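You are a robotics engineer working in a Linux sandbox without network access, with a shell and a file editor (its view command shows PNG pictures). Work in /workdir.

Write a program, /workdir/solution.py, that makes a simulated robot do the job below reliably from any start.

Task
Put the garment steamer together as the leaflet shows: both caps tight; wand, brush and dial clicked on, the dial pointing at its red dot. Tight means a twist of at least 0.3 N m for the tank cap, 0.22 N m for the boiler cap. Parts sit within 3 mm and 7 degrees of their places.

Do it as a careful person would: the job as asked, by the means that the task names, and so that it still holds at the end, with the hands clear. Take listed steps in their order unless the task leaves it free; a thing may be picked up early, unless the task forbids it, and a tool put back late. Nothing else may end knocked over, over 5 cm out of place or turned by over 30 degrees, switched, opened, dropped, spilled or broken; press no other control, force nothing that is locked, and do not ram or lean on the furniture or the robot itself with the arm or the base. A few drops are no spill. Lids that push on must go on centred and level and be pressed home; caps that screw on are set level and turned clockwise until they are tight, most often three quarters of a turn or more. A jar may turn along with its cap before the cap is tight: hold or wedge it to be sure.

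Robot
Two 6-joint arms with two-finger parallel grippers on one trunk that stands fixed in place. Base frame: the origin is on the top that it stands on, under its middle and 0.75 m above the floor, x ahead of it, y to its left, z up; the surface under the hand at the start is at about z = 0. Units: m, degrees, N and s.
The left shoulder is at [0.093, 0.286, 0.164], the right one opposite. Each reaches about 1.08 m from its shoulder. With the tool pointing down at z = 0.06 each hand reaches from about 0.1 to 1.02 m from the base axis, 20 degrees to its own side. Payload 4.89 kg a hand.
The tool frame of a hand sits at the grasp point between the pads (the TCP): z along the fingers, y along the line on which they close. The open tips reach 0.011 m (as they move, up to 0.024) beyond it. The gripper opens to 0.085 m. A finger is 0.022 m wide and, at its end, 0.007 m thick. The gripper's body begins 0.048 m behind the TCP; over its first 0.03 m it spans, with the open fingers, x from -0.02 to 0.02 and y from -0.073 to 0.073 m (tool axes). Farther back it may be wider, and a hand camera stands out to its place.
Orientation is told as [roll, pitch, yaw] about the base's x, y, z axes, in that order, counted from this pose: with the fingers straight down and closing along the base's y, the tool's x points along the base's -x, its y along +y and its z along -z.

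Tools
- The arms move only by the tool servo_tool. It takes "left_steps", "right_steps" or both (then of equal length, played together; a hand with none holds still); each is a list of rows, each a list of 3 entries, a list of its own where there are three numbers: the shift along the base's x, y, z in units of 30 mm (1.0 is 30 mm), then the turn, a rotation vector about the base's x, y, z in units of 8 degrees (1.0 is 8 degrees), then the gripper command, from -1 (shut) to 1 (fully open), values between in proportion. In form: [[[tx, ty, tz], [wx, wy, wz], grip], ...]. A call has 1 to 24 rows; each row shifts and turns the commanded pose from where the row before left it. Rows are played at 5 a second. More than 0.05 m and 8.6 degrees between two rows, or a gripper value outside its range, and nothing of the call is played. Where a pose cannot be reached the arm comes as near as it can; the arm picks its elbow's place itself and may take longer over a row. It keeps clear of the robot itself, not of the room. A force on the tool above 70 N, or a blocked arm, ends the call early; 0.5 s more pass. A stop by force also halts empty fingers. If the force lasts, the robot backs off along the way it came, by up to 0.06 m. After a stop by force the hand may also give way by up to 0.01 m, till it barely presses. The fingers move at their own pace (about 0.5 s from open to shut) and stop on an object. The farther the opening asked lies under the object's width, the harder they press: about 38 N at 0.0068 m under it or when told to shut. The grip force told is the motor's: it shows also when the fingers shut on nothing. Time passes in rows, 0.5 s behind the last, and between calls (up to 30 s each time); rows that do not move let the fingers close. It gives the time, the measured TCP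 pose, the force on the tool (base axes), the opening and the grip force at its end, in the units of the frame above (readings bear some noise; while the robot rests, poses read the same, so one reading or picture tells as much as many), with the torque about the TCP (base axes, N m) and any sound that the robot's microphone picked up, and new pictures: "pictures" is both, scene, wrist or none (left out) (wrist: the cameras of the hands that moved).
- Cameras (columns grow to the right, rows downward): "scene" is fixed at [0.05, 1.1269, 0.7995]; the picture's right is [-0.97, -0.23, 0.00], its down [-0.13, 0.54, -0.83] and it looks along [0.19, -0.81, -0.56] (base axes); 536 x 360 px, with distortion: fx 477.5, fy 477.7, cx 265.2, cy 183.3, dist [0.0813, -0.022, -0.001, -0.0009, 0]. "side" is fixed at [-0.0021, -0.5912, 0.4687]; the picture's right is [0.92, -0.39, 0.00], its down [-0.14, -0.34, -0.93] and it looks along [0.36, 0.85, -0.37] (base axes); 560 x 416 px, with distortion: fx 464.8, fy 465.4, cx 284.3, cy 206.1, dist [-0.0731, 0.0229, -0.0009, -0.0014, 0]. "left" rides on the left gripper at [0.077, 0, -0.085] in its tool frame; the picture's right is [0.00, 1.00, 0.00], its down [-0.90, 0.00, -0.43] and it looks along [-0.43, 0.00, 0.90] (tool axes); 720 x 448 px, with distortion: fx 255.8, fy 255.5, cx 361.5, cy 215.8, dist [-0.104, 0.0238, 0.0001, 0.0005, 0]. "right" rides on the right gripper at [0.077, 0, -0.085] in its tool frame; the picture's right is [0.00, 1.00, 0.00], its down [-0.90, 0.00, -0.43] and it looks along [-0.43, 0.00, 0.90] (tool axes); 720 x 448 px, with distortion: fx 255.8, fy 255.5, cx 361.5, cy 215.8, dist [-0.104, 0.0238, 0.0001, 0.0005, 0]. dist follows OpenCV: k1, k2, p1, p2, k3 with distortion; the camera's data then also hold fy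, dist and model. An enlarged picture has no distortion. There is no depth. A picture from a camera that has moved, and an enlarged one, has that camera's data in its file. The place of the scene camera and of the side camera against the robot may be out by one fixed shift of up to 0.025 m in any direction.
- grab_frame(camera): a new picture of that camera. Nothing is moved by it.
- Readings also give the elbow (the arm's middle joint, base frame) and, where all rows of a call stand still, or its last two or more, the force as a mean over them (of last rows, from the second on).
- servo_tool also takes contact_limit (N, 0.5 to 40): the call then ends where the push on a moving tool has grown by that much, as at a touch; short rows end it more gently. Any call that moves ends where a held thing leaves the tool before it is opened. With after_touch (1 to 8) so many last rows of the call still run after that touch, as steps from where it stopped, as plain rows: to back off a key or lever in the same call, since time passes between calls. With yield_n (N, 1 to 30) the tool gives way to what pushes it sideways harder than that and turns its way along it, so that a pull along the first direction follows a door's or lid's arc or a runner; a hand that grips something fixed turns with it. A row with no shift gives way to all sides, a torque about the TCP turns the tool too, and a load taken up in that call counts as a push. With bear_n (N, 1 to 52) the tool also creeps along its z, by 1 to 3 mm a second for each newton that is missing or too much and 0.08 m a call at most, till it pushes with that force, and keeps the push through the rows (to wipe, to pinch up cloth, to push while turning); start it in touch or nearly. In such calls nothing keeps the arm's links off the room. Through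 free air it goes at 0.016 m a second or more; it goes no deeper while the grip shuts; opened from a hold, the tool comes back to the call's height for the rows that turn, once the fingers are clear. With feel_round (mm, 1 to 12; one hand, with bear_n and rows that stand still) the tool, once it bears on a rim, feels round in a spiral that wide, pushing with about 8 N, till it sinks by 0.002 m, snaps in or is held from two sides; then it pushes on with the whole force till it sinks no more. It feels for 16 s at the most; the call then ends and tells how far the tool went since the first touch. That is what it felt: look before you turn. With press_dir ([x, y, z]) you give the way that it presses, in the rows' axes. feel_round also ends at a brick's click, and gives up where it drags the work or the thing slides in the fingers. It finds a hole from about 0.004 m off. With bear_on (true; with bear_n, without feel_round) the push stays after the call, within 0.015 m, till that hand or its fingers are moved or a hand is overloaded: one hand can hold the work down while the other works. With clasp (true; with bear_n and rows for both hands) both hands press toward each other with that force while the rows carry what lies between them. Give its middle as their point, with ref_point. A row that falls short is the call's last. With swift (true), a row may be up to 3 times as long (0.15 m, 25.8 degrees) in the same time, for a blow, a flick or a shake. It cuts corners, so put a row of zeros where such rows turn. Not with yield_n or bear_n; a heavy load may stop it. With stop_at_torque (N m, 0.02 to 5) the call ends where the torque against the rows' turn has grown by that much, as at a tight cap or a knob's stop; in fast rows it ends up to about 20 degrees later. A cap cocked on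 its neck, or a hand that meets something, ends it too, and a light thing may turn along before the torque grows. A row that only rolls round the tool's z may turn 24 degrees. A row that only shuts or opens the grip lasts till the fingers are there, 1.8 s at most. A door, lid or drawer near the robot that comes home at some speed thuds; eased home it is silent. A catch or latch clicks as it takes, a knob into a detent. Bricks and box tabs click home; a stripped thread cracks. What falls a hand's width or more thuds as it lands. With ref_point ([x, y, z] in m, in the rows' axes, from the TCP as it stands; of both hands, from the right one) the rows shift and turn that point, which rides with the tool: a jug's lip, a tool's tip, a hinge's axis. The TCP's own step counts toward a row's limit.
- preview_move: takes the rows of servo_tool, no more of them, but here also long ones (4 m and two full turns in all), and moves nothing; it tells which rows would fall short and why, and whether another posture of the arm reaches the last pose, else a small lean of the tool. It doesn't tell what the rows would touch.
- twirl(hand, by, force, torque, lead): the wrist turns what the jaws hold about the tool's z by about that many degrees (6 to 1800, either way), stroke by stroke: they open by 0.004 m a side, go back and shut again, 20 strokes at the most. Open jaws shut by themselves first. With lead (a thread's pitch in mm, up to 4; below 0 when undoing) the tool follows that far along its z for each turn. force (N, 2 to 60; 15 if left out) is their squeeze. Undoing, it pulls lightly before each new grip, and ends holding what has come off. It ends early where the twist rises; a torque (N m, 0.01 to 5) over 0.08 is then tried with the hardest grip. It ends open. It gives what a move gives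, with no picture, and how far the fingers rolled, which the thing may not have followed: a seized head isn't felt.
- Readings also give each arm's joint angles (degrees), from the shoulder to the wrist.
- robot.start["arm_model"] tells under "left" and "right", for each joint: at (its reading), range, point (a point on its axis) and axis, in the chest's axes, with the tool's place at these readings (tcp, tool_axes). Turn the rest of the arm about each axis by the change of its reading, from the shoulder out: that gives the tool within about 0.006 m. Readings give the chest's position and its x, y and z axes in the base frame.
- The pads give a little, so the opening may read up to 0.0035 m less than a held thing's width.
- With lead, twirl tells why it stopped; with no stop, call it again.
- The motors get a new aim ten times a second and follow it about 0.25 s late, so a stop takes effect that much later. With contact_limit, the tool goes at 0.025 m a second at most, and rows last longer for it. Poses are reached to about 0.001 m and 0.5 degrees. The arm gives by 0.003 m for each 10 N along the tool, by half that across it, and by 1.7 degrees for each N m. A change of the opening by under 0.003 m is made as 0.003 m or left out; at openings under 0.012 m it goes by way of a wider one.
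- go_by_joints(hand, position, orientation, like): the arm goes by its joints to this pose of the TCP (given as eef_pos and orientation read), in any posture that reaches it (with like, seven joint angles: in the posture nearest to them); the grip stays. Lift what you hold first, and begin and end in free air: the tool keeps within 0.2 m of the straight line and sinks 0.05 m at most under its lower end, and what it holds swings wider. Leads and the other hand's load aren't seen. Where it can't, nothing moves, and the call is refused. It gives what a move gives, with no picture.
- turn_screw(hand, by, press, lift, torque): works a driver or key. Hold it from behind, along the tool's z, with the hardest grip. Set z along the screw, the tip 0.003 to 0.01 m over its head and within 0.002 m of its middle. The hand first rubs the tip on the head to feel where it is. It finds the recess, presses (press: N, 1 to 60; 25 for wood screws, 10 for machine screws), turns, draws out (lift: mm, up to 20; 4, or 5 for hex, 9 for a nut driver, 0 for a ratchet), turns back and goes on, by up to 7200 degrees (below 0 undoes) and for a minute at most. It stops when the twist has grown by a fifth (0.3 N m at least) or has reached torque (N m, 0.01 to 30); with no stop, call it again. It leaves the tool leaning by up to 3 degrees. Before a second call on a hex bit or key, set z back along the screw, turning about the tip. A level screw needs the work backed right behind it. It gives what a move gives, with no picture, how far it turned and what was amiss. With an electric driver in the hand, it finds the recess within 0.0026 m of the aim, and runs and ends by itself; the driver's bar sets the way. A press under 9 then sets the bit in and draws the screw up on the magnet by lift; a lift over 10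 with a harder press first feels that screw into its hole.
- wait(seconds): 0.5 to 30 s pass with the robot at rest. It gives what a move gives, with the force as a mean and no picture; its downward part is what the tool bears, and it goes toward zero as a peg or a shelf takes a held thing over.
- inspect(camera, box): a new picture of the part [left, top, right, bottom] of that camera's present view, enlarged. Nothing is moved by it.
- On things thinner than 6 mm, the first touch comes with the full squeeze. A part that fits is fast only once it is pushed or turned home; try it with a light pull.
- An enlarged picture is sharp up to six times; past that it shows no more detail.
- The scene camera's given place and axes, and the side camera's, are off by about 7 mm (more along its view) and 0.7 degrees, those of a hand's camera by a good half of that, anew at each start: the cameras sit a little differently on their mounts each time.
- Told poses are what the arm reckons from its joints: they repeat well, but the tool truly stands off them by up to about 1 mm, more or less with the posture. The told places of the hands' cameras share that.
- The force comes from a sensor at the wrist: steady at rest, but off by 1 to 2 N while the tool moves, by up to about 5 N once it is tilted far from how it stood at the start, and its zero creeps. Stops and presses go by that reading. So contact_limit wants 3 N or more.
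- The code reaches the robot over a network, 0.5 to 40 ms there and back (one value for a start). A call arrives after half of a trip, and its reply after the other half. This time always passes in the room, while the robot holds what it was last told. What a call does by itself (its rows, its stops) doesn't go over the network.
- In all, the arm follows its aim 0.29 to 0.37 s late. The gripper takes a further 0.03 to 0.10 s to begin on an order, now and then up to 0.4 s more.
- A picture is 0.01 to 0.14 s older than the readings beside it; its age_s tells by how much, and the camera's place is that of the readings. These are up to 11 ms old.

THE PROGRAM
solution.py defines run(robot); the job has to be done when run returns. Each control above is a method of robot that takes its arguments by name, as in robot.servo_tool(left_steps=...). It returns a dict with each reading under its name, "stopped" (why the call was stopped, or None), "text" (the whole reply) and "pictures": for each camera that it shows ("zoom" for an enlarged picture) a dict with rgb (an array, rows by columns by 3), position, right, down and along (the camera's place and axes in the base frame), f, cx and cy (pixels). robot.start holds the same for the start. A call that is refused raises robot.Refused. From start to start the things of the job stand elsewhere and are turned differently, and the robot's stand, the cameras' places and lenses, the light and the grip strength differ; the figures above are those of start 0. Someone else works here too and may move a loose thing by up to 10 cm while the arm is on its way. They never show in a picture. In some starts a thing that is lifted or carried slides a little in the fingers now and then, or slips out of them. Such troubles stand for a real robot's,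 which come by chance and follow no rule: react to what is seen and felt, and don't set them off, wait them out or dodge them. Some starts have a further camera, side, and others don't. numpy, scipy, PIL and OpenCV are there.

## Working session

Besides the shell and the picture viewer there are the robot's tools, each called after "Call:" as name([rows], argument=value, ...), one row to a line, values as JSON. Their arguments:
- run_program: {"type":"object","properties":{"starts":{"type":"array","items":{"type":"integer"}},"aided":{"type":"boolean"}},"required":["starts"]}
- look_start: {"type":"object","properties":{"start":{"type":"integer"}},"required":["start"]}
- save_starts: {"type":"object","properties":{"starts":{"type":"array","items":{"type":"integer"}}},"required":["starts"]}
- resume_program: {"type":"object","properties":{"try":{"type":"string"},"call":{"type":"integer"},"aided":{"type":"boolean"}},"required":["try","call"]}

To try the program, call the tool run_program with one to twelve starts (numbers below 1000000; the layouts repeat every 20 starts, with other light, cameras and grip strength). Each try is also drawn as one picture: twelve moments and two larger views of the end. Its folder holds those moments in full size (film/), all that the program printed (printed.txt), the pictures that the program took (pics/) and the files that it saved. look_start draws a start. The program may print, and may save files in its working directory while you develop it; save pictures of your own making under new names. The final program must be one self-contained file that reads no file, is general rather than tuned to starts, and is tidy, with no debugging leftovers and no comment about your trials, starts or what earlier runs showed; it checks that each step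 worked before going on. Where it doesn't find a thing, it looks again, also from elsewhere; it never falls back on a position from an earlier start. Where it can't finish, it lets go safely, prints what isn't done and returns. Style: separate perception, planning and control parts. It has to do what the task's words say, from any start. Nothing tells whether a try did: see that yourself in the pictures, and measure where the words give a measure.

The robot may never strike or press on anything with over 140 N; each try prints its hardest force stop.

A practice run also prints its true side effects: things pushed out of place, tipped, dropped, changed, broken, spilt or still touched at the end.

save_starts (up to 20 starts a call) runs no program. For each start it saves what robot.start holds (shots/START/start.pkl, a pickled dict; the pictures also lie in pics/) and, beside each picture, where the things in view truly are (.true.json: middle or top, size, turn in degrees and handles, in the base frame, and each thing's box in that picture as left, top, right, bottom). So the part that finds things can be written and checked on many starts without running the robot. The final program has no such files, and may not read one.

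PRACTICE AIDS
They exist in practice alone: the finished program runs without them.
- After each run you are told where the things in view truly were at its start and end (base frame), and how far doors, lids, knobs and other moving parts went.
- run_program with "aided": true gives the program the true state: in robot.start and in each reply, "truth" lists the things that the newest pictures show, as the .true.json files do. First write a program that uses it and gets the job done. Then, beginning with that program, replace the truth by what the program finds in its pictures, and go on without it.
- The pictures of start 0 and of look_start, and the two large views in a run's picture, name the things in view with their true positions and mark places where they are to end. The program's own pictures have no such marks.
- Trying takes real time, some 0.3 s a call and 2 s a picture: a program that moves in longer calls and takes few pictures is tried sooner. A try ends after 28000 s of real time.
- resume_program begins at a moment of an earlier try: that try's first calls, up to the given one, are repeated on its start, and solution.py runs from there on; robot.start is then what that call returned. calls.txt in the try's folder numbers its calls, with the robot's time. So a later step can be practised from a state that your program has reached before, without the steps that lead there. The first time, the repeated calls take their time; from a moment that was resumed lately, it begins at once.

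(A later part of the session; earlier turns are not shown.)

```bash
cd /workdir/work/src; cat d_plan.py
```

```text
# ------------------------------------------------------------------------------------------------
# Planning
# ------------------------------------------------------------------------------------------------

LEAN = 56  # how far the hand may lean from straight down
DEPTHS = range(12, -3, -2)  # how much deeper than its nominal place a pinch may go, in mm


class Trouble(Exception):
    """A step did not go as planned."""


class Wrist:
    """Ties a pose of the tool to the places of the wrist's joints and to the last one's angle, its roll."""

    RANGE = 168
    RADIUS = 0.065

    def __init__(self, start, side):
        model = start["arm_model"][side]
        points, along = np.array(model["point"]), np.array(model["tool_axes"][2])
        self.length = (model["tcp"] - points[-2]) @ along
        centre = model["tcp"] - self.length * along
        self.offset = (centre - points[0]) @ model["axis"][1]
        self.links = np.linalg.norm(points[-2] - centre), (points[-3] - points[-2]) @ model["axis"][1]
        self.shoulder = start["chest position"] + points[0]
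        self.column = self.shoulder * [1, 1, 0]
        self.span = np.linalg.norm(np.cross(np.diff(points[2:5], axis=0), model["axis"][1]), axis=1).sum()

    def _axes(self, position, along):
        """The axis of the elbow, and the tool's x at no roll."""
        centre = position - self.length * along - self.column
        pan = heading(centre) - math.degrees(math.asin(np.clip(self.offset / np.hypot(*centre[:2]), -1, 1)))
        elbow = turn(z=pan)[:3, 1]
        return elbow, unit(np.cross(elbow, along))

    def pose(self, position, along, roll):
        x = self._axes(position, along)[1]
        T = shift(*position)
        T[:3, :3] = np.c_[x, np.cross(along, x), along]
        return T @ turn(z=roll)

    def roll(self, T):
        return heading((inv(self.pose(T[:3, 3], T[:3, 2], 0)) @ T)[:, 0])

    def joints(self, T):
        """Points along the middle of the wrist's housings."""
        elbow, x = self._axes(T[:3, 3], T[:3, 2])
        steps = [T[:3, 3] - self.length * T[:3, 2], *[self.links[0] / 2 * x] * 2, *[self.links[1] / 2 * elbow] * 2]
        return np.cumsum(steps, axis=0)

    def admits(self, T):
        """Whether the arm reaches the pose with a bent elbow, and with its last joint in range."""
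        stretch = np.cross(self.joints(T)[-1] - self.shoulder, self._axes(T[:3, 3], T[:3, 2])[0])
        return np.linalg.norm(stretch) < self.span - 10 * MM and abs(self.roll(T)) < self.RANGE

    def between(self, start, goal, shares):
        """Poses on the straight way from start to goal, along which the last joint stays in range."""
        first, last = self.roll(start), self.roll(goal)
        mixes = ((share, start + share * (goal - start)) for share in shares)
        return [self.pose(T[:3, 3], unit(T[:3, 2]), first + share * (last - first)) for share, T in mixes]

    def swung(self, pan, reach, height):
        """The pose, fingers down, with the whole arm swung round to `pan`."""
        return shift(*self.column) @ turn(z=pan) @ shift(reach, self.offset, height) @ DOWN


class Planner:
    """Chooses holds, viewpoints and routes that keep clear of what is known to stand about."""

    BACK = 0.555      # the boxes at the back of the bench begin here
    CLUTTER = 0.12    # to the sides of the job's things, other things may pile up this high
    RIM = 0.01        # the height of the trays' rims
    TRAVEL = 0.2      # the height to which the hand must be able to rise wherever it goes
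    CEILING = 0.38
    TRUNK = 0.09      # the robot's own trunk ends here
    BENCH = tuple(itertools.product((0.2, 0.33, 0.45), (0.0, 0.1, 0.19)))  # places between the trays

    def __init__(self, scene, wrist):
        self.scene, self.wrist = scene, wrist
        self.blocked = []  # poses of the tool at which the fingers met something unforeseen

    def _room(self, points, without):
        """How far points keep from the things and from the bounds of the work area."""
        bodies = self.scene.bodies()
        x, y, z = points.T
        farthest, across = [T[0, 3] + 0.03 for _, T in bodies], [T[1, 3] for _, T in bodies] or [0]
        outside = np.maximum(min(across) - y, y - max(across)) - 0.06
        least = min(max([self.BACK, *farthest]) - x.max(), (z - np.minimum(outside, self.CLUTTER)).min())
        for shape, T in self.scene.bodies(without):
            local = apply(inv(T), points)
            near = np.all((local > shape.low - 0.08) & (local < shape.high + 0.08), axis=1)
            if near.any():
                least = min(least, shape.distance(local[near]).min())
        return least

    def clearance(self, tool, gap, handled=None):
        """How much room the hand and its load have. At a part that is `handled`, the fingers may come low."""
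        points, load = [gripper(gap).skin, CAMERA_BODY.skin], self.scene.load
        if load and not handled:
            points.append(apply(load.pose, load.part.shape.skin))
        points, joints = apply(tool, np.concatenate(points)), self.wrist.joints(tool)
        lowest = CAMERA_BODY.lowest(tool) if handled else points[:, 2].min()
        least = min(self._room(points, handled), lowest - self.RIM)
        if tilt(tool) < 170:
            least = min(least, min(self._room(joints, None), joints[:, 2].min() - self.RIM) - Wrist.RADIUS)
        return least

    def _reachable(self, tool):
        return self.wrist.admits(raised(tool, max(self.TRAVEL - tool[2, 3], 0)))

    def clear_above(self, tool, gap):
        """The pose, raised until the hand is free there."""
        for height in np.arange(0, max(self.CEILING - tool[2, 3], MM), 0.01):
            if self.clearance(raised(tool, height), gap) > 15 * MM:
                return raised(tool, height)
        return None

    def route(self, start, goal, gap):
        """Up, across and down again, no higher than is needed."""
        length = np.linalg.norm((goal - start)[:2, 3])
        swing = abs(self.wrist.roll(goal) - self.wrist.roll(start)) + angle_between(start[:3, 2], goal[:3, 2])
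        if length < 5 * MM and swing < 3:
            return [goal]
        shares = np.linspace(0, 1, int(length / 0.012 + swing / 8) + 2)
        for level in np.arange(max(start[2, 3], goal[2, 3], 0.06), self.CEILING, 0.01):
            ends = [raised(T, level - T[2, 3]) for T in (start, goal)]
            needed = min([12 * MM] + [self.clearance(raised(T, 0.5), gap) - MM for T in ends])
            if all(self.clearance(T, gap) > needed for T in self.wrist.between(*ends, shares)):
                return [end for end, T in zip(ends, (start, goal)) if level > T[2, 3] + MM] + [goal]
        raise Trouble("there is no free way")

    def vantage(self, point, azimuth, back, height, gap):
        """A free pose with the camera `height` over a point and `back` from it towards `azimuth`."""
        for swerve, nearer in itertools.product((0, 20, -20, 45, -45, 90, -90, 135, -135, 180), (0, 0.04)):
            camera = shift(*point) @ turn(z=azimuth + swerve) @ shift(back, 0, height) @ turn(x=180)
            tool = self.clear_above(shift(x=-nearer) @ camera @ shift(*-CAMERA_AT), gap)
            if tool is not None and self._reachable(tool):
                return tool
        raise Trouble("there is no free place to look from")

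    def _merit(self, hold, T, roll):
        """Rates the hand's pose at a part that is at T, by its clearance and the wrist's way from `roll`."""
        tool, gap = hold.tool_at(T), hold.grip.open_gap
        if tilt(tool) < 180 - LEAN or not self._reachable(tool):
            return -np.inf
        if tilt(tool) < 170 and self.wrist.joints(tool)[:, 0].min() < self.TRUNK + Wrist.RADIUS:
            return -np.inf
        near, least = stand_off(hold, T), np.inf
        for pose in tool, (tool + near) / 2, near, raised(near, 0.03), raised(near, 0.07):
            least = min(least, self.clearance(pose, gap, hold.part))
            if least < 2 * MM:
                return -np.inf
        blocked = sum(np.linalg.norm((tool - other)[:3, 3]) < 15 * MM and abs(tool[:3, 1] @ other[:3, 1]) > 0.85
                      and angle_between(tool[:3, 2], other[:3, 2]) < 10 for other in self.blocked)
        return min(least / MM, 14) - abs(self.wrist.roll(tool) - roll) / 40 - 30 * blocked

    def hold(self, part, tool, doubt=None):
        """The best way to take a part, to fit it if it stands upright or else to turn it over; or None.

        `doubt` rates the ground under fingertips that come down lower than a tray's rim.
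        """
        T, grip = self.scene.poses[part], part.grip
        holds = [Hold(part, grip, inv(frame @ DOWN @ shift(z=-tip_reach(grip.held_gap)))) for frame in grip.frames()]
        if part.reversible and tilt(T) > 90:
            T = self.scene.poses[part] = T @ shift(z=part.shape.high[2]) @ turn(x=180)

        def merit(hold):
            taking = hold.tool_at(T)
            rating = self._merit(hold, T, self.wrist.roll(tool))
            if doubt and rating > -np.inf and gripper(grip.held_gap).lowest(taking) < self.RIM - 2 * MM:
                rating -= sum(doubt(apply(taking, footprint(grip, side))) for side in (-1, 1))
            if part.marks and rating > -np.inf and self.scene.ready_for(part):
                rating += self._merit(hold, self.scene.seat(part), self.wrist.roll(taking))
            return rating

        turning = functools.partial(self._turning_hold, T=T, roll=self.wrist.roll(tool))
        return best_by(merit, holds) or turning(pinch_holds(part, T)) or turning(pinch_holds(part, T, awkward=True))

    def hindrance(self, part, tool):
        """A loose neighbour that can be put aside, and without which the part could be taken."""
        poses = self.scene.poses
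        loose = [other for other in STEPS[STEPS.index(part) + 1:] if other in poses and not other.holder]
        for other in sorted(loose, key=lambda other: np.linalg.norm((poses[other] - poses[part])[:3, 3]))[:2]:
            T = poses.pop(other)
            freed = self.hold(part, tool)
            poses[other] = T
            if freed and self.hold(other, tool):
                return other
        raise Trouble("it cannot be reached")

    def _turning_hold(self, holds, T, roll):
        """Of these holds, one that sets a fallen part upright, or else lays it where that can be done next."""
        merits = [self._merit(hold, T, roll) + 40 * hold.rights + 20 * (hold.rest is None) + hold.depth / MM / 2
                  for hold in holds]
        in_turn = (holds[i] for i in np.argsort(merits)[::-1][:60] if merits[i] > -np.inf)
        return next((hold for hold in in_turn if self._leads_on(hold, T)), None)

    def _leads_on(self, hold, T):
        """Whether a part that is taken at T can be brought to where its hold says."""
        if hold.rest is None:
            return any(self._merit(hold, self.scene.seat(hold.part) @ spin, 0) > -np.inf for spin in hold.part.spins)
        return any(merit > -np.inf for merit, _ in self._landings(hold, T))

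    def _spots(self, part, T):
        """Level places: where things stood, the bench away from the trays, and for a short while the tank's socket."""
        scene = self.scene
        on_trays = [scene.origins.get(other, scene.poses.get(other, T))[:2, 3] for other in STEPS]
        spots = [shift(*origin[:3, 3]) for other, origin in scene.origins.items() if not other.holder]
        spots += [shift(*xy) for xy in self.BENCH if np.linalg.norm(np.subtract(on_trays, xy), axis=1).min() > 0.09]
        return [*spots, scene.seat(TANK)] if STEPS.index(part) < STEPS.index(TANK) else spots

    def _landings(self, hold, T):
        """The poses in which a held part could be put down as its hold says, each with its merit."""
        part, roll = hold.part, self.wrist.roll(hold.tool_at(T))
        if hold.rights and part.holder and part in self.scene.origins:
            for yaw in range(0, 360, 30 if part.round else 180):
                pose = self.scene.origins[part] @ turn(z=yaw)
                yield self._merit(hold, pose, roll) + 40, pose
        rest = shift(*-apply(hold.rest, part.shape.middle)[:2]) @ hold.rest
        sequels = [later for later in ([] if hold.rights else pinch_holds(part, rest))
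                   if later.rights and self._leads_on(later, T)]
        for spot, yaw in itertools.product(self._spots(part, T), range(0, 360, 30)):
            pose = spot @ turn(z=yaw) @ rest
            room = self._room(apply(raised(pose, 12 * MM), part.shape.skin), part)
            merit = self._merit(hold, pose, roll) + min(room / MM, 40) / 4 if room > 6 * MM else -np.inf
            if merit > -np.inf and not hold.rights:
                merit += max((self._merit(later, pose, roll) for later in sequels), default=-np.inf)
            yield merit, pose

    def landing(self, hold, T):
        """The best pose in which to put down a held part that is now at T."""
        merit, pose = max(self._landings(hold, T), key=lambda landing: landing[0], default=(-np.inf, None))
        if merit == -np.inf:
            raise Trouble("there is no room to put it down")
        return pose

    def spin(self, tool):
        """The turn about its seat with which the load is best put on; a cap is left room to be screwed."""
        load, part = self.scene.load, self.scene.load.part
        roll = -Wrist.RANGE if part.twist else self.wrist.roll(tool)
        best = best_by(lambda spin: self._merit(load, self.scene.seat(part) @ spin, roll), part.spins)
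        if best is None:
            load.give_up()
            raise Trouble("its seat cannot be reached with this hold")
        return best


def best_by(merit, options):
    """The option with the highest merit; None if there is none that will do."""
    merits = [merit(option) for option in options]
    return options[int(np.argmax(merits))] if max(merits, default=-np.inf) > -np.inf else None


def pinch_holds(part, T, awkward=False):
    """The holds on a part that lies at T, each with a rest in which the hand could put it down again.

    A slender part, which comes in a holder, may also be fitted straight from such a hold.
    In `awkward` holds the fingers barely open, may close on a slant and hold by their very tips.
    """
    holds, narrow = [], [dataclasses.replace(grip, play=6) for grip in (*part.pinches, *part.end_pinches)]
    for grip in narrow if awkward else part.pinches:
        slant = 0.56 if awkward else 0.14 if grip.turns is ALL_ROUND else 0.3
        level = [frame for frame in grip.frames() if abs((T @ frame)[2, 1]) < slant]
        for frame, lean in itertools.product(level[::len(level) // 12 + 1], range(0, 360, 9)):
            tips = frame @ turn(y=lean) @ DOWN
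            spin = turn(z=-heading(frame[:, 0])) if part.round else np.eye(4)
            for rest in (rest @ spin for rest in part.rests):
                leans = 180 - tilt(T @ tips), 180 - tilt(rest @ tips)
                turned = angle_between(rest[2, :3], T[2, :3]) > 45
                if max(leans) < (LEAN if turned else 36 if awkward else 23) and tilt(rest) < 135:
                    options = at_depths(Hold(part, grip, inv(tips), rest), T, (4, 1, -2) if awkward else DEPTHS)
                    holds += itertools.islice(options, 3 if awkward else 1)
    return holds + [dataclasses.replace(hold, rest=None) for hold in holds if hold.rights and part.holder]


def at_depths(hold, T, depths):
    """The hold, given for the fingertips, at those of these further depths (mm) that the part and the floor allow."""
    shape, grip = hold.part.shape, hold.grip
    shut, opened = gripper(grip.held_gap), gripper(grip.open_gap)
    floor = -6 * MM if grip.soft else MM  # a soft part may be let go a little above its place
    for deeper in depths:
        trial = dataclasses.replace(hold, pose=shift(z=tip_reach(grip.held_gap) - deeper * MM) @ hold.pose)
        way = (shift(z=back) @ trial.pose for back in np.linspace(0, trial.depth, 5))
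        if (shut.lowest(trial.tool_at(T)) > shape.lowest(T) + MM and shut.lowest(trial.tool_at(hold.rest)) > floor
                and all(opened.distance(apply(pose, shape.skin)).min() > 0.5 * MM for pose in way)):
            yield trial


def stand_off(hold, T):
    """The tool's pose with the fingertips drawn back clear of a part at T."""
    return hold.tool_at(T) @ shift(z=-hold.depth - 12 * MM)


def footprint(grip, side):
    """The points, in the tool frame, over which a fingertip comes down and closes."""
    across = side * np.linspace((grip.width / 2 + 2) * MM, grip.open_gap / 2 + 11 * MM, 24)
    return np.array(list(itertools.product(np.linspace(-13, 13, 14) * MM, across, [tip_reach(grip.held_gap)])))
```

```bash
cd /workdir/work; cat dbg.py; echo ------; cat drop.py bdrop.sh; echo ------; cat t43.py t44.py; echo -----; cat t5.py | head -60
```

```text
# ---- practice-only logging ----
import pickle as _pk, time as _time, traceback as _tb
_LOG = open("log.txt", "w", buffering=1)
_S = dict(t=0, truth={}, n=0, calls=0)
_NAME = {'base': 'steamer base', 'dial': 'steam dial', 'filter': 'filter cartridge', 'wand': 'steam wand', 'brush': 'fabric brush'}
def _log(*a): print("%6.1f #%d" % (_S['t'], _S['calls']), *a, file=_LOG)
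def _d(T): return '(%.1f %.1f %.1f yaw %.1f tilt %.1f)' % (*(T[:3, 3] * 1e3), heading(T[:, 0]), angle_between(T[:3, 2], UP))
def _true(th):
    t = _S['truth'].get(_NAME.get(th.name, th.name))
    return '' if not t else 'TRUE %s yaw %s tilt %s z %s' % (t['centre'], t['yaw'], t['tilt'], t['foot_top_z'])
class _Proxy:
    def __init__(s, r): s._r = r; s.start = r.start; s.Refused = r.Refused
    def __getattr__(s, name):
        def call(**kw):
            r = getattr(s._r, name)(**kw); _S['calls'] += 1
            _S['t'] = r.get('t', _S['t'])
            if 'truth' in r and name == 'inspect': _S['truth'] = {t['name']: t for t in r['truth']}
            if name in ('servo_tool', 'twirl') and 'left_steps' not in kw:
                extra = ' | '.join(l[:110] for l in r['text'].split('\n') if l and not l.startswith(('left_', 'right_', 'chest', 't:', 'right joints', 'truth')))
                opt = {k: v for k, v in kw.items() if k != 'right_steps'}
                _log('    .', name[:5], len(kw.get('right_steps', [])), opt or '', np.round(np.array(r['right_eef_pos']) * 1e3, 1).tolist(), r['right_orientation'], 'F', r['right_ft_force'], 'Tz', r['right_wrist_torque'][2], 'gap', round(r['right_finger_gap'] * 1e3, 1), r['right_gripper_force'], extra)
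            return r
        return call
def _overlay(name, shape, T, v, others):
    im = v.rgb[:, :, ::-1].copy(); m = EdgeMatch(v, shape, T, others)
    if len(m.points) > 3:
        m.measure(T, 0.35 * MM)
        for u, g in zip(v.pixels(m.world), m.support().max(1)): cv2.circle(im, tuple(np.round(u * 16).astype(int).tolist()), 16, (0, int(255 * g), int(255 * (1 - g))), -1, cv2.LINE_AA, 4)
    _S['n'] += 1; cv2.imwrite('o%03d_%s.jpg' % (_S['n'], name.replace(' ', '_')), im); return _S['n']
def _slim(v):
    return dict(tint=_S['job'].camera.tint, png=cv2.imencode('.jpg', v.rgb, [1, 97])[1], pose=v.pose, focal=v.focal, centre=v.centre, tool=v.hand[0][1], gap=_S['job'].arm.gap, held=[(next(p.name for p in STEPS if p.shape is sh), T) for sh, T in v.hand[1:]])
def _wrap(cls, name, after):
    f = getattr(cls, name)
    def g(self, *a, **k):
        before = dict(self.poses) if cls is Scene else None
        load = self.load.pose if cls is Scene and self.load else None
        r = f(self, *a, **k); after(self, r, before, load, *a); return r
    setattr(cls, name, g)
def _confirm(s, r, before, load, th, views, *a):
    _pk.dump(dict(views=[_slim(v) for v in views], poses={t.name: T for t, T in before.items()}, fitted=[t.name for t in s.fitted]), open('c%03d.pkl' % (_S['n'] + 1), 'wb'))
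    T = s.poses.get(th, before[th]); n = _overlay(th.name, th.shape, T, views[-1], s.bodies(th))
    _log('confirm', th.name, r, _d(T), [round(float(agreement(th.shape, T, [v], s.bodies(th))), 2) for v in views], 'o%d' % n, _true(th), np.round(s.misfit(th, T), 1).tolist() if th.host in s.poses and th in s.poses and s.misfit(th, T)[0] < 10 else '')
def _load(s, r, before, load, view, gap):
    p = s.load.part; tool = view.hand[0][1]; T = tool @ np.diag([1, min(1, gap / (s.load.grip.width * MM)) if s.load.grip.soft else 1, 1, 1]) @ s.load.pose
    b = copy.copy(view); b.hand = view.hand[:1]
    n = _overlay('held ' + p.name, p.shape, T, b, []); e = s.load.pose @ inv(load)
    _log('load', p.name, round(float(agreement(p.shape, T, [b], [])), 2), 'moved', np.round((s.load.pose - load)[:3, 3] * 1e3, 1).tolist(), 'rot', rotation_vector(e).round(1).tolist(), 'depth %.1f' % (s.load.depth * 1e3), _d(tool @ s.load.pose), 'o%d' % n, _true(p))
def _parts(s, r, before, load, views, *a):
    _S['n'] += 1; _pk.dump(dict(views=[_slim(v) for v in views], poses={t.name: T for t, T in before.items()}, fitted=[t.name for t in s.fitted]), open('survey%03d.pkl' % _S['n'], 'wb'))
    _log('survey', _S['n'], 'missing:', [p.name for p in STEPS if p not in s.poses])
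    for p in STEPS:
        if p in s.poses and s.poses[p] is not before.get(p): _log('  found', p.name, _d(s.poses[p]), round(float(s._judge(p, s.poses[p], views)[0]), 2))
def _host(s, r, before, load, th, views):
    _pk.dump(dict(views=[_slim(v) for v in views], poses={t.name: T for t, T in before.items()}, fitted=[t.name for t in s.fitted]), open('c%03d.pkl' % (_S['n'] + 1), 'wb'))
    W, o = assembly(len(s.fitted)), s.bodies(BASE, *s.fitted); n = _overlay('host', W, s.poses[BASE], views[-1], o)
    _log('host', th.name, r, _d(s.poses[th]), [round(float(agreement(W, s.poses[BASE], [v], o)), 2) for v in views], 'o%d' % n, _true(th))
_wrap(Scene, 'confirm_host', _host); _wrap(Scene, 'confirm', _confirm); _wrap(Scene, 'measure_load', _load); _wrap(Scene, 'find_parts', _parts)
_wrap(Scene, 'calibrate', lambda s, r, *a: _log('calibrate', _d(s.poses[BASE]), None if r is None else ((r[:3, 3] * 1e3).round(1).tolist(), Rotation.from_matrix(r[:3, :3]).as_rotvec(degrees=True).round(2).tolist())))
_wrap(Scene, 'find_base', lambda s, r, *a: _log('find_base', r, _d(s.poses[BASE]) if r else ''))
def _face(s, r, before, load, p, views):
    _S['n'] += 1; _pk.dump(dict(views=[_slim(v) for v in views], poses={t.name: T for t, T in before.items()}, fitted=[t.name for t in s.fitted]), open('c%03d.pkl' % _S['n'], 'wb'))
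    _log('face', p.name, _d(s.poses[p]), 'c%d' % _S['n'], 'contrast %.2f back %.2f' % (r, mark_contrast(p.marks, s.poses[p] @ turn(z=180), views, s.bodies(p))))
_wrap(Scene, 'face', _face)
_measure = measure; _S['m'] = []
def measure(*a, **k):
    r = _measure(*a, **k); _S['m'] = _S['m'][-8:] + [r]; return r
_init = Job.__init__
def _job_init(self, robot): _init(self, robot); _S['job'] = self
Job.__init__ = _job_init
_print = print
def print(*a, **k):
    if 'file' in k: return _print(*a, **k)
    _log('>>>', *a)
    if not str(a[0]).endswith(': fitted'): _print('%.0fs #%d' % (_S['t'], _S['calls']), *a)
_run = run
def run(robot):
    try: _run(_Proxy(robot))
    except Exception: _log(_tb.format_exc()); raise
------

# ---- practice-only: drop parts on the way ----
_go = Job.go
def _state(job):
    s = job.scene
    _pk.dump(dict(poses={t.name: T for t, T in s.poses.items()}, origins={t.name: T for t, T in s.origins.items()}, fitted=[t.name for t in s.fitted], tint=job.camera.tint, mount=job.camera.mount, start={k: v for k, v in job.arm.robot.start.items() if k != 'truth'}, opening=job.arm.opening), open('state_%d.pkl' % _S['calls'], 'wb'))
def go(self, goal):
    if 'rng' not in _S:
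        _S['rng'] = np.random.default_rng(int(self.arm.robot.start['pictures']['right']['rgb'].sum()))
        _S['drops'] = [str(n) for n in _S['rng'].choice(DROPS, NDROPS, replace=False)]
    load = self.scene.load
    if load and load.part.name in _S['drops']:
        _S['drops'].remove(load.part.name)
        way = self.planner.route(self.arm.aim, goal, self.arm.gap)
        a = self.arm.aim
        if np.linalg.norm((way[0] - a)[:2, 3]) < 0.003: a = way.pop(0); self.arm.move(a)
        self.arm.move(self.arm.wrist.between(a, way[0], [_S['rng'].uniform(.1, 1)])[0])
        shut = self.arm.opening
        self.arm.set_opening((load.grip.width + 3) * MM); self.arm.set_opening(shut)
        _state(self); print('DROPPED', load.part.name, _d(self.arm.pose @ load.pose))
        self.check_grip()
    return _go(self, goal)
Job.go = go
_hold = Planner.hold
def hold(self, part, *a):
    t = _time.time(); h = _hold(self, part, *a); T = self.scene.poses[part]
    if h is None or h.grip is not part.grip: _log('hold', part.name, _d(T), None if h is None else ('lean %.0f rest %s depth %.0f' % (180 - tilt(h.tool_at(T)), None if h.rest is None else round(tilt(h.rest)), h.depth / MM)), '%.0fs' % (_time.time() - t))
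    return h
Planner.hold = hold
def _resume(robot, f):
    d = _pk.load(open(f, 'rb')); TH = {t.name: t for t in (BASE, *STEPS)}; P = _Proxy(robot); P.start = d['start']
    job = Job(P); s = job.scene; job.arm._read(robot.start); job.arm.opening = d['opening']
    s.poses = {TH[n]: T for n, T in d['poses'].items()}; s.origins = {TH[n]: T for n, T in d['origins'].items()}
    s.fitted = [TH[n] for n in d['fitted']]; job.camera.mount = d['mount']; job.camera.tint = d.get('tint', np.ones(3)); job.calibrated = True; _S['rng'] = 0; _S['drops'] = []
    try:
        for part in STEPS[len(s.fitted):][:NSTEPS]: job.persist(job.install, part); _print(part.name, 'fitted')
    except Trouble as t: print('Stopped', t)
    except Exception: _log(_tb.format_exc()); raise
    job.withdraw()
#!/bin/bash
# bdrop.sh "list of names" n      or   bdrop.sh resume RUN CALL [nsteps]
cd /workdir/work; ./build.sh
cat drop.py >> ../solution.py
if [ "$1" = resume ]; then echo "NSTEPS=${4:-1}
def run(robot): _resume(robot,'/workdir/runs/$2/state_$3.pkl')" >> ../solution.py; else echo "DROPS=$1; NDROPS=$2" >> ../solution.py; fi
------
from t5 import *
def crops(f,p,r=0.05,size=230):
    S,V=load(f);out=[]
    for v in V:
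        uv=v.pixels(np.array([p]))[0]
        if not v.inside(uv[None],0)[0]: continue
        k=r*v.focal[0]/apply(inv(v.pose),np.array(p))[2]
        M=np.array([[size/2/k,0,size/2-uv[0]*size/2/k],[0,size/2/k,size/2-uv[1]*size/2/k]])
        out.append(cv2.warpAffine(v.rgb[:,:,::-1],M,(size,size),flags=cv2.INTER_CUBIC))
    return out
def sheet(rows,n=6,size=230):
    cv2.imwrite('/tmp/m.png',np.concatenate([np.concatenate((r+[np.zeros((size,size,3),np.uint8)]*n)[:n],1) for r in rows]))
if __name__=='__main__':
    sheet([crops('../runs/056_start102/survey004.pkl',(.129,.08,.012)),crops('../runs/056_start103/survey005.pkl',(.225,.215,.012)),crops('../runs/056_start111/survey007.pkl',(.222,.122,.012)),crops('../runs/056_start107/'+sorted(f for f in __import__('os').listdir('../runs/056_start107') if f.startswith('survey'))[2],(.233,.127,.015))])
from t5 import *
def truth(S,V,part,p):
    best=[]
    for rest in part.rests[1:] or part.rests:
        r=shift(*-apply(rest,part.shape.middle)[:2])@rest
        for yaw in range(0,360,15):
            T=shift(p[0],p[1],p[2] if len(p)>2 else 0)@turn(z=yaw)@r
            best.append(S._settle(part,T,V,4))
    return best_of(best)
if __name__=='__main__':
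  for f,part,p in (('056_start102/survey004',TRAP,(.129,.08)),('056_start103/survey004',TRAP,(.225,.215)),('056_start103/survey005',TRAP,(.225,.215)),('056_start111/survey004',TRAP,(.222,.122))):
    S,V=load('../runs/%s.pkl'%f);S.forget(part);sc,T=truth(S,V,part,p);print(f,'true %.2f'%sc,desc(T),'judge %.2f'%S._judge(part,T,V).score)
    for v in V:
        m=EdgeMatch(v,part.shape,T,S.bodies(part))
        if len(m.points)>8: m.measure(T,.35*MM);print('   n',len(m.points),'support %.2f colour %.2f'%(m.support().max(1).mean(),colour_match(part.shape,T,v,S.bodies(part))))
    P=Planes(V,1.5)
    for rest in [raised(r,FLOORS[0]) for r in part.rests[2:]]:
        c=P.candidates(part.shape,rest,200);d=[np.linalg.norm(apply(g,part.shape.middle)[:2]-apply(T,part.shape.middle)[:2]) for _,g in c]
        print('  top',['%.3f'%s for s,_ in c[:6]],'true rank',[(i,'%.3f'%c[i][0],round(heading(c[i][1][:,2])),round(heading(T[:,2]))) for i in range(len(c)) if d[i]<.01])
-----
import pickle,sys,time
exec(open('/workdir/work/clean.py').read())
sys.path.insert(0,'/workdir/work');import mont
TH={t.name:t for t in(BASE,*STEPS)}
def desc(T): return '(%.1f %.1f %.1f yaw %.1f tilt %.1f)'%(*(T[:3,3]*1e3),heading(T[:,0]),angle_between(T[:3,2],UP))
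def overlay(shape,T,v,others=(),k=1.5):
    m=EdgeMatch(v,shape,T,others);im=cv2.resize(v.rgb[:,:,::-1],None,fx=k,fy=k)
    if len(m.points)<3:return im
    m.measure(T,0.35*MM);s=m.support().max(1)
    for u,g in zip(v.pixels(m.world),s): cv2.circle(im,tuple(np.round(((u+.5)*k-.5)*16).astype(int).tolist()),20,(0,int(255*g),int(255*(1-g))),-1,cv2.LINE_AA,4)
    return im
TINTS={};TINT=[np.ones(3)]
def mkview(v):
    P=v['pose'];return View(dict(rgb=cv2.imdecode(v['png'],1),f=v['focal'][0],fy=v['focal'][1],cx=v['centre'][0],cy=v['centre'][1],position=P[:3,3],right=P[:3,0],down=P[:3,1],along=P[:3,2]),np.eye(4),v.get('tint',TINT[0]),[(gripper(v['gap']),v['tool'])]+[(TH[n].shape,T) for n,T in v.get('held',[])])
def load(f):
    import os
    if 'tint' not in pickle.load(open(f,'rb'))['views'][0] and os.path.dirname(f) not in TINTS:
        d=pickle.load(open(os.path.dirname(f)+'/survey001.pkl','rb'));TINT[0]=np.ones(3)
        TINTS[os.path.dirname(f)]=tint_of(BASE.shape,d['poses']['base'],[mkview(v) for v in d['views']])
    TINT[0]=TINTS.get(os.path.dirname(f))
    d=pickle.load(open(f,'rb'));S=Scene();S.poses={TH[n]:T for n,T in d['poses'].items()};S.fitted=[TH[n] for n in d['fitted']]
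    return S,[mkview(v) for v in d['views']]
if __name__=='__main__':
    S,V=load(sys.argv[1]);part=TH[sys.argv[2]];t=time.time()
    P=Planes(V,1.5)
    for c in P.candidates(part,shift(z=3*MM),4):
        sc,T=measure(part.shape,c,V,S.bodies(part),(3,3,3,1,1,3),3);print(desc(c),desc(T),np.round(sc,2),round(time.time()-t,1))
```

```bash
cd /workdir; for s in 101 102 103 104 105 106 107 111; do echo == $s; ls runs/056_start$s | grep -E "survey|state" | tr '\n' ' '; echo; grep '>>>' runs/056_start$s/log.txt | cut -c1-110 | head -30; done; cat work/t34.py
```

```text
== 101
state_272.pkl state_41.pkl survey001.pkl survey004.pkl survey009.pkl survey073.pkl 
  77.5 #41 >>> DROPPED limescale trap (240.4 221.4 47.8 yaw -3.2 tilt 0.1)
  77.5 #41 >>> limescale trap: it is not properly in the fingers
 180.2 #98 >>> limescale trap: fitted
 212.9 #125 >>> seal ring: fitted
 321.5 #151 >>> boiler cap: fitted
 353.1 #175 >>> dial: fitted
 386.5 #202 >>> water tank: fitted
 417.6 #226 >>> filter: fitted
 503.1 #255 >>> tank cap: fitted
 530.1 #272 >>> DROPPED wand (420.3 68.3 139.0 yaw -10.1 tilt 0.2)
 530.1 #272 >>> wand: it is not properly in the fingers
 616.6 #319 >>> wand: fitted
 650.4 #344 >>> brush: fitted
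 652.8 #345 >>> The steamer is put together.
== 102
state_41.pkl survey001.pkl survey004.pkl survey007.pkl survey010.pkl survey013.pkl survey016.pkl 
  78.1 #41 >>> DROPPED limescale trap (236.4 127.4 76.8 yaw -13.5 tilt 0.1)
  78.1 #41 >>> limescale trap: it is not properly in the fingers
 142.6 #69 >>> limescale trap: it is not properly in the fingers
 208.1 #96 >>> limescale trap: it is not properly in the fingers
 272.5 #124 >>> limescale trap: it is not properly in the fingers
 331.4 #147 >>> limescale trap: it is not properly in the fingers
 394.7 #174 >>> limescale trap: it is not properly in the fingers
 397.0 #175 >>> Stopped: gave up on the limescale trap
 398.0 #176 >>> Not done: limescale trap, seal ring, boiler cap, dial, water tank, filter, tank cap, wand, bru
== 103
state_41.pkl survey001.pkl survey004.pkl survey005.pkl survey006.pkl survey007.pkl survey008.pkl survey009.pkl survey010.pkl survey011.pkl survey012.pkl survey014.pkl survey016.pkl survey017.pkl 
  78.4 #41 >>> DROPPED limescale trap (190.7 230.4 87.5 yaw -3.1 tilt 0.3)
  78.4 #41 >>> limescale trap: it is not properly in the fingers
 145.1 #68 >>> limescale trap: the limescale trap is nowhere to be seen
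 239.1 #95 >>> limescale trap: the limescale trap is nowhere to be seen
 333.1 #122 >>> limescale trap: the limescale trap is nowhere to be seen
 426.9 #149 >>> limescale trap: the limescale trap is nowhere to be seen
 611.3 #208 >>> limescale trap: the limescale trap is nowhere to be seen
 643.8 #209 >>> Stopped: gave up on the limescale trap
 645.0 #210 >>> Not done: limescale trap, seal ring, boiler cap, dial, water tank, filter, tank cap, wand, bru
== 104
state_168.pkl survey001.pkl survey016.pkl survey036.pkl 
  91.5 #52 >>> limescale trap: fitted
 120.0 #76 >>> seal ring: stopped in row 5 (right hand): the held thing left the tool; the commanded pose is n
 179.5 #101 >>> seal ring: the fingers missed it
 193.7 #112 >>> seal ring: the fingers missed it
 220.0 #127 >>> seal ring: fitted
 338.3 #154 >>> boiler cap: fitted
 359.7 #168 >>> DROPPED dial (275.4 173.2 115.4 yaw -86.3 tilt 0.1)
 359.7 #168 >>> dial: it is not properly in the fingers
 405.9 #185 >>> dial: it cannot be reached
 411.0 #188 >>> dial: it cannot be reached
 416.0 #191 >>> dial: it cannot be reached
 421.1 #194 >>> dial: it cannot be reached
 426.1 #197 >>> dial: it cannot be reached
 429.8 #198 >>> Stopped: gave up on the dial
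 430.9 #199 >>> Not done: dial, water tank, filter, tank cap, wand, brush
== 105
state_254.pkl state_41.pkl survey001.pkl survey004.pkl survey070.pkl 
  76.0 #41 >>> DROPPED limescale trap (211.2 229.6 87.9 yaw -3.5 tilt 0.4)
  76.0 #41 >>> limescale trap: it is not properly in the fingers
 150.8 #79 >>> limescale trap: fitted
 181.1 #106 >>> seal ring: fitted
 288.4 #133 >>> boiler cap: fitted
 316.6 #157 >>> dial: fitted
 346.1 #183 >>> water tank: fitted
 377.4 #208 >>> filter: fitted
 464.9 #237 >>> tank cap: fitted
 489.3 #254 >>> DROPPED wand (355.1 -13.7 138.9 yaw -129.4 tilt 0.3)
 489.3 #254 >>> wand: it is not properly in the fingers
 630.9 #339 >>> wand: fitted
 661.8 #363 >>> brush: fitted
 664.2 #364 >>> The steamer is put together.
== 106
state_91.pkl survey001.pkl survey020.pkl 
  88.2 #50 >>> limescale trap: fitted
 121.3 #77 >>> seal ring: fitted
 139.6 #91 >>> DROPPED boiler cap (272.3 28.7 95.1 yaw 52.1 tilt 0.4)
 139.6 #91 >>> boiler cap: it is not properly in the fingers
 334.3 #183 >>> boiler cap: it does not go on
 436.4 #231 >>> boiler cap: it does not go on
 537.5 #277 >>> boiler cap: it does not go on
 638.3 #323 >>> boiler cap: it does not go on
 738.6 #369 >>> boiler cap: it does not go on
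 741.1 #370 >>> Stopped: gave up on the boiler cap
 754.5 #379 >>> Not done: boiler cap, dial, water tank, filter, tank cap, wand, brush
== 107
state_117.pkl survey001.pkl survey029.pkl survey031.pkl survey033.pkl survey035.pkl survey037.pkl survey039.pkl survey041.pkl survey043.pkl survey045.pkl survey047.pkl survey049.pkl survey051.pkl survey054.pkl survey056.pkl 
  86.0 #50 >>> limescale trap: fitted
 115.5 #77 >>> seal ring: fitted
 220.6 #103 >>> boiler cap: fitted
 240.0 #117 >>> DROPPED dial (232.8 114.5 115.4 yaw -164.2 tilt 0.4)
 240.0 #117 >>> dial: it is not properly in the fingers
 369.6 #166 >>> dial: it is not where it seemed to be
 491.0 #215 >>> dial: it is not where it seemed to be
 618.9 #264 >>> dial: it is not where it seemed to be
 744.6 #313 >>> dial: it cannot be reached
 841.5 #348 >>> dial: it is not where it seemed to be
 844.1 #349 >>> Stopped: gave up on the dial
 845.1 #350 >>> Not done: dial, water tank, filter, tank cap, wand, brush
== 111
state_41.pkl survey001.pkl survey004.pkl survey006.pkl survey007.pkl survey008.pkl survey009.pkl survey010.pkl survey011.pkl survey012.pkl survey013.pkl survey014.pkl 
  76.3 #41 >>> DROPPED limescale trap (214.7 165.0 87.2 yaw -1.3 tilt 0.0)
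  76.3 #41 >>> limescale trap: it is not properly in the fingers
 192.6 #85 >>> limescale trap: the limescale trap is nowhere to be seen
 286.8 #112 >>> limescale trap: the limescale trap is nowhere to be seen
 380.9 #139 >>> limescale trap: the limescale trap is nowhere to be seen
 475.3 #166 >>> limescale trap: the limescale trap is nowhere to be seen
 590.8 #190 >>> limescale trap: it has moved
 593.6 #191 >>> Stopped: gave up on the limescale trap
 594.7 #192 >>> Not done: limescale trap, seal ring, boiler cap, dial, water tank, filter, tank cap, wand, bru
from t5 import *
import re,glob
def case(run,part,n=None):
    d='../runs/'+run;txt=open(d+'/log.txt').read()
    start=pickle.load(open('/workdir/shots/%d/start.pkl'%(int(run.split('start')[1])%20),'rb'));W=Wrist(start,'right')
    n=n or int(re.findall(r'confirm %s True .*? o(\d+)'%part.name,txt)[-1]);S,V=load(d+'/c%03d.pkl'%n);S.confirm(part,V)
    for p in STEPS[:STEPS.index(part)+1]:
        m=re.search(r'confirm %s True \(([-\d.]+) ([-\d.]+) ([-\d.]+) yaw ([-\d.]+)'%p.name,txt);S.origins[p]=shift(*[float(m[i])*MM for i in(1,2,3)])@turn(z=float(m[4]))
    return S,V,Planner(S,W),W
def report(S,P,W,part):
    T=S.poses[part]
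    for h in pinch_holds(part,T):
        tool=h.tool_at(T);m=P._merit(h,T,0);g=h.grip.open_gap
        pts=apply(tool,gripper(g).skin);cam=apply(tool,CAMERA_BODY.skin)
        print(h.grip.tips,'lean %2.0f'%(180-tilt(tool)),'roll %4.0f'%W.roll(tool),'rest',None if h.rest is None else h.rest[2,:3].round(1),'depth %.0f'%(h.depth*1e3),'fingers %.1f cam %.1f joints %.1f'%(P._room(pts,part)*1e3,P._room(cam,part)*1e3,(P._room(W.joints(tool),None)-W.RADIUS)*1e3),'x %.0f'%(W.joints(tool)[:,0].min()*1e3),'merit %.1f'%m,m>-np.inf and P._leads_on(h,T))
if __name__=='__main__':
    ims=[]
    for run in ('039_start120','039_start127'):
        S,V,P,W=case(run,WAND);print(run,desc(S.poses[WAND]));report(S,P,W,WAND);ims.append(overlay(WAND.shape,S.poses[WAND],V[-1],[],1))
    cv2.imwrite('/tmp/m.png',np.concatenate(ims,1))

def plan(S,P,part):
    seq=[]
    for i in range(4):
        h=P.hold(part,shift(.3,0,.2)@DOWN)
        if h is None: seq.append('X');break
        tag='%s l%.0f d%.0f'%(h.grip.tips,180-tilt(h.tool_at(S.poses[part])),h.depth*1e3)
        if h.rest is None: seq.append(tag+' fit');break
        L=P.landing(h,S.poses[part]);seq.append(tag+' -> '+desc(L));S.poses[part]=L
    return seq
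```

```bash
cd /workdir/runs; for d in $(ls -d 0[2-5]*_start* ); do if [ -f $d/log.txt ] && ! grep -q DROPPED $d/log.txt; then grep -B1 -m2 ">>>.*left the tool" $d/log.txt | grep -v '^--' | sed -E 's/ +\. servo [0-9]+ (\{[^}]*\})? ?(\[[^]]*\]).*/ at \2/; s/: stopped in row.*//' | tr '\n' ' ' | sed "s/^/$d /"; grep -q ">>>.*left the tool" $d/log.txt && (tail -1 $d/log.txt | cut -c1-60); fi; done | cut -c1-200; ls -d 0[2-5]*_start* | wc -l
```

```text
024_start69   89.0 #60 at [224.0, -92.0, 54.7]   89.0 #60 >>> seal ring  562.7 #322 >>> The steamer is put together.
026_start72  107.6 #63 at [322.0, 102.9, 132.0]  107.6 #63 >>> seal ring  505.6 #280 >>> The steamer is put together.
026_start82   67.9 #37 at [244.9, 326.2, 98.3]   67.9 #37 >>> limescale trap  528.1 #286 >>> The steamer is put together.
034_start109   69.6 #37 at [245.4, 327.1, 98.7]   69.6 #37 >>> limescale trap  543.1 #292 >>> The steamer is put together.
034_start115   70.3 #37 at [245.5, 327.8, 93.2]   70.3 #37 >>> limescale trap  565.2 #299 >>> The steamer is put together.
036_start108  282.8 #148 at [309.1, 153.3, 232.6]  282.8 #148 >>> dial  403.9 #192 >>> Not done: dial, water tank, filter, tank cap
036_start112  135.3 #85 at [289.8, 64.5, 104.6]  135.3 #85 >>> seal ring  201.0 #115 >>> Not done: seal ring, boiler cap, dial, water
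038_start119  101.2 #66 at [221.4, -84.6, 52.0]  101.2 #66 >>> seal ring  821.1 #317 >>> Not done: dial, water tank, filter, tank cap
038_start122   72.7 #39 at [236.0, 72.8, 146.6]   72.7 #39 >>> limescale trap  561.5 #292 >>> The steamer is put together.
038_start125  439.6 #219 at [434.5, -97.7, 265.8]  439.6 #219 >>> wand  702.6 #298 >>> Not done: wand, brush
038_start126  272.9 #140 at [417.1, 299.1, 99.6]  272.9 #140 >>> water tank  547.2 #288 >>> The steamer is put together.
039_start121  285.8 #149 at [416.3, 298.9, 179.7]  285.8 #149 >>> water tank  760.6 #286 >>> Not done: water tank, filter, tank cap, wand
044_start136  101.5 #67 at [216.5, -99.8, 133.0]  101.5 #67 >>> seal ring  518.8 #274 at [354.9, -99.1, 231.1]  518.8 #274 >>> brush  593.2 #313 >>> The steamer is put together.
044_start139  264.5 #142 at [415.5, 300.6, 98.7]  264.5 #142 >>> water tank  564.6 #296 >>> The steamer is put together.
044_start141  112.2 #75 at [304.3, 125.0, 104.8]  112.2 #75 >>> seal ring  174.7 #100 at [304.3, 115.1, 113.6]  174.7 #100 >>> seal ring  421.0 #208 >>> Not done: seal ring, boiler cap, dial, water
049_start131  233.5 #130 at [190.7, -2.1, 98.5]  233.5 #130 >>> seal ring  318.0 #162 >>> Not done: boiler cap, dial, water tank, filt
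049_start134   99.4 #65 at [226.4, -90.9, 50.9]   99.4 #65 >>> seal ring  374.0 #201 >>> Not done: boiler cap, dial, water tank, filt
049_start142   69.5 #37 at [245.3, 327.9, 99.1]   69.5 #37 >>> limescale trap  299.9 #158 >>> Not done: boiler cap, dial, water tank, filt
051_start150  282.3 #146 at [414.2, 299.8, 99.2]  282.3 #146 >>> water tank  542.5 #286 at [339.1, 78.2, 230.5]  542.5 #286 >>> brush  635.9 #334 >>> The steamer is put together.
051_start153  459.6 #249 at [131.8, 49.3, 230.7]  459.6 #249 >>> brush  534.6 #288 >>> The steamer is put together.
137
```

```bash
cd /workdir/runs; grep -v '    \. ' 056_start106/log.txt | sed -n '/DROPPED/,$p' | head -24 | cut -c1-170; echo; grep -v '    \. ' 056_start107/log.txt | sed -n '/DROPPED/,$p' | head -24 | cut -c1-170; echo;  grep -v '    \. ' 056_start104/log.txt | sed -n '/DROPPED/,$p' | head -10 | cut -c1-170
```

```text
 139.6 #91 >>> DROPPED boiler cap (272.3 28.7 95.1 yaw 52.1 tilt 0.4)
 139.6 #91 >>> boiler cap: it is not properly in the fingers
 158.5 #106 survey 20 missing: []
 158.5 #106   found boiler cap (180.3 103.6 21.1 yaw 26.3 tilt 90.0) 0.5
 158.5 #106 hold boiler cap (180.3 103.6 21.1 yaw 26.3 tilt 90.0) lean 9 rest 90 depth 35 1s
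 192.4 #109 confirm boiler cap True (179.7 104.0 22.5 yaw 26.0 tilt 90.0) [0.71] o21  
 192.4 #109 hold boiler cap (179.7 104.0 22.5 yaw 26.0 tilt 90.0) lean 9 rest 90 depth 35 1s
 196.6 #113 confirm boiler cap True (179.7 103.9 23.0 yaw 26.1 tilt 90.0) [0.71, 0.55] o22  
 209.7 #120 load boiler cap 0.55 moved [-0.6, -0.1, 2.5] rot [0.0, 0.0, 0.0] depth 32.4 (208.9 -114.8 42.3 yaw -75.4 tilt 90.1) o23 
 215.6 #124 hold boiler cap (208.5 -115.0 24.1 yaw 60.0 tilt 90.0) lean 54 rest 0 depth 37 1s
 218.5 #127 confirm boiler cap True (207.9 -116.1 24.5 yaw 59.7 tilt 90.0) [0.75] o24  
 218.5 #127 hold boiler cap (207.9 -116.1 24.5 yaw 59.7 tilt 90.0) lean 54 rest 0 depth 37 1s
 222.7 #130 confirm boiler cap True (207.3 -115.7 23.6 yaw 59.7 tilt 90.0) [0.73, 0.62] o25  
 240.1 #141 load boiler cap 0.71 moved [-0.6, 0.1, 1.9] rot [-0.0, 0.0, 0.0] depth 35.2 (199.3 1.0 18.7 yaw 120.0 tilt 0.2) o26 
 249.3 #148 confirm boiler cap True (201.1 -1.9 -0.1 yaw 120.0 tilt 0.0) [0.54] o27  
 251.8 #151 confirm boiler cap True (201.4 -1.9 0.7 yaw 120.0 tilt 0.0) [0.53, 0.68] o28  
 262.0 #158 load boiler cap 0.6 moved [-0.2, 0.6, -0.0] rot [0.0, 0.0, 0.0] depth 19.7 (265.8 64.9 94.3 yaw -166.7 tilt 0.3) o29 
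 262.0 #158 host base True (306.9 101.1 0.2 yaw -56.7 tilt 0.0) [0.86] o30 
 266.4 #162 load boiler cap 0.65 moved [0.1, 0.2, 0.0] rot [-0.0, 0.0, -0.0] depth 19.7 (333.1 101.4 96.9 yaw -166.7 tilt 0.2) o31 
 266.4 #163 host base True (306.9 101.0 0.2 yaw -56.6 tilt 0.0) [0.86, 0.83] o32 
 289.7 #170 load boiler cap 0.66 moved [-0.0, 0.1, 0.0] rot [0.0, -0.0, 0.0] depth 19.7 (331.4 100.1 94.1 yaw -166.0 tilt 0.6) o33 
 289.7 #171 host base True (306.8 100.7 0.2 yaw -56.5 tilt 0.0) [0.84, 0.82] o34 
 311.9 #177 load boiler cap 0.65 moved [0.2, 0.3, 0.0] rot [0.0, -0.0, -0.0] depth 19.7 (331.2 100.8 94.0 yaw -166.2 tilt 0.4) o35 
 311.9 #178 host base True (306.9 100.7 0.0 yaw -56.5 tilt 0.0) [0.83, 0.82] o36 

 240.0 #117 >>> DROPPED dial (232.8 114.5 115.4 yaw -164.2 tilt 0.4)
 240.0 #117 >>> dial: it is not properly in the fingers
 253.0 #131 survey 29 missing: []
 253.0 #131   found dial (373.2 -100.2 19.3 yaw 180.0 tilt 175.6) 0.72
 253.0 #131 hold dial (373.2 -100.2 19.3 yaw 180.0 tilt 175.6) None 0s
 283.9 #134 confirm dial False (373.2 -100.2 19.3 yaw 180.0 tilt 175.6) [0.21] o30  
 295.7 #147 survey 31 missing: []
 295.7 #147   found dial (372.9 -161.0 2.5 yaw -0.0 tilt 0.0) 0.0
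 295.7 #147 hold dial (372.9 -161.0 2.5 yaw -0.0 tilt 0.0) None 1s
 326.7 #150 confirm dial False (372.9 -161.0 2.5 yaw -0.0 tilt 0.0) [0.15] o32  
 338.9 #163 survey 33 missing: []
 338.9 #163   found dial (373.5 -100.2 19.1 yaw 180.0 tilt 175.2) 0.71
 338.9 #163 hold dial (373.5 -100.2 19.1 yaw 180.0 tilt 175.2) None 1s
 369.6 #166 confirm dial False (373.5 -100.2 19.1 yaw 180.0 tilt 175.2) [0.23] o34  
 369.6 #166 >>> dial: it is not where it seemed to be
 383.8 #180 survey 35 missing: []
 383.8 #180   found dial (362.6 -159.6 19.8 yaw -180.0 tilt 180.0) 0.73
 383.8 #180 hold dial (362.6 -159.6 19.8 yaw -180.0 tilt 180.0) None 1s
 410.3 #183 confirm dial False (362.6 -159.6 19.8 yaw -180.0 tilt 180.0) [0.02] o36  
 422.2 #196 survey 37 missing: []
 422.2 #196   found dial (373.6 -100.3 18.9 yaw 180.0 tilt 175.2) 0.73
 422.2 #196 hold dial (373.6 -100.3 18.9 yaw 180.0 tilt 175.2) None 0s
 450.7 #199 confirm dial False (373.6 -100.3 18.9 yaw 180.0 tilt 175.2) [0.15] o38  
 462.4 #212 survey 39 missing: []

 359.7 #168 >>> DROPPED dial (275.4 173.2 115.4 yaw -86.3 tilt 0.1)
 359.7 #168 >>> dial: it is not properly in the fingers
 374.1 #182 survey 36 missing: []
 374.1 #182   found dial (278.1 168.1 65.3 yaw 179.5 tilt 180.0) 0.6
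 374.1 #182 hold dial (278.1 168.1 65.3 yaw 179.5 tilt 180.0) None 1s
 405.9 #185 confirm dial True (278.4 168.2 64.3 yaw 179.5 tilt 180.0) [0.73] o37  
 405.9 #185 hold dial (278.4 168.2 64.3 yaw 179.5 tilt 180.0) None 1s
 405.9 #185 hold dial (278.4 168.2 64.3 yaw 179.5 tilt 180.0) None 1s
 405.9 #185 hold dial (278.4 168.2 64.3 yaw 179.5 tilt 180.0) None 1s
 405.9 #185 >>> dial: it cannot be reached
```

```bash
cd /workdir/runs/056_start106; python3 ../../work/mont.py /tmp/m.png 4 400 o021* o022* o024* o025* o026* o027* o028* o029*; ls film | head -3; cat ../../work/mont.py
```

```text
00_0s.png
01_27s.png
02_76s.png
import sys,cv2,numpy as np
def mont(files,cols,out,w=None,labels=None):
    ims=[cv2.imread(f) if isinstance(f,str) else f for f in files]
    if w is None: w=ims[0].shape[1]
    ims=[cv2.resize(i,(w,int(i.shape[0]*w/i.shape[1])),interpolation=cv2.INTER_AREA if i.shape[1]>w else cv2.INTER_CUBIC) for i in ims]
    h=max(i.shape[0] for i in ims)
    rows=(len(ims)+cols-1)//cols
    M=np.zeros((rows*h,cols*w,3),np.uint8)
    for k,i in enumerate(ims):
        i=i.copy()
        t=labels[k] if labels else (files[k][-28:] if isinstance(files[k],str) else str(k))
        cv2.putText(i,t,(3,14),0,0.45,(0,0,0),3);cv2.putText(i,t,(3,14),0,0.45,(0,255,255),1)
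        M[k//cols*h:k//cols*h+i.shape[0],k%cols*w:k%cols*w+w]=i
    cv2.imwrite(out,M)
if __name__=='__main__':
    mont(sys.argv[4:],int(sys.argv[2]),sys.argv[1],int(sys.argv[3]))
```

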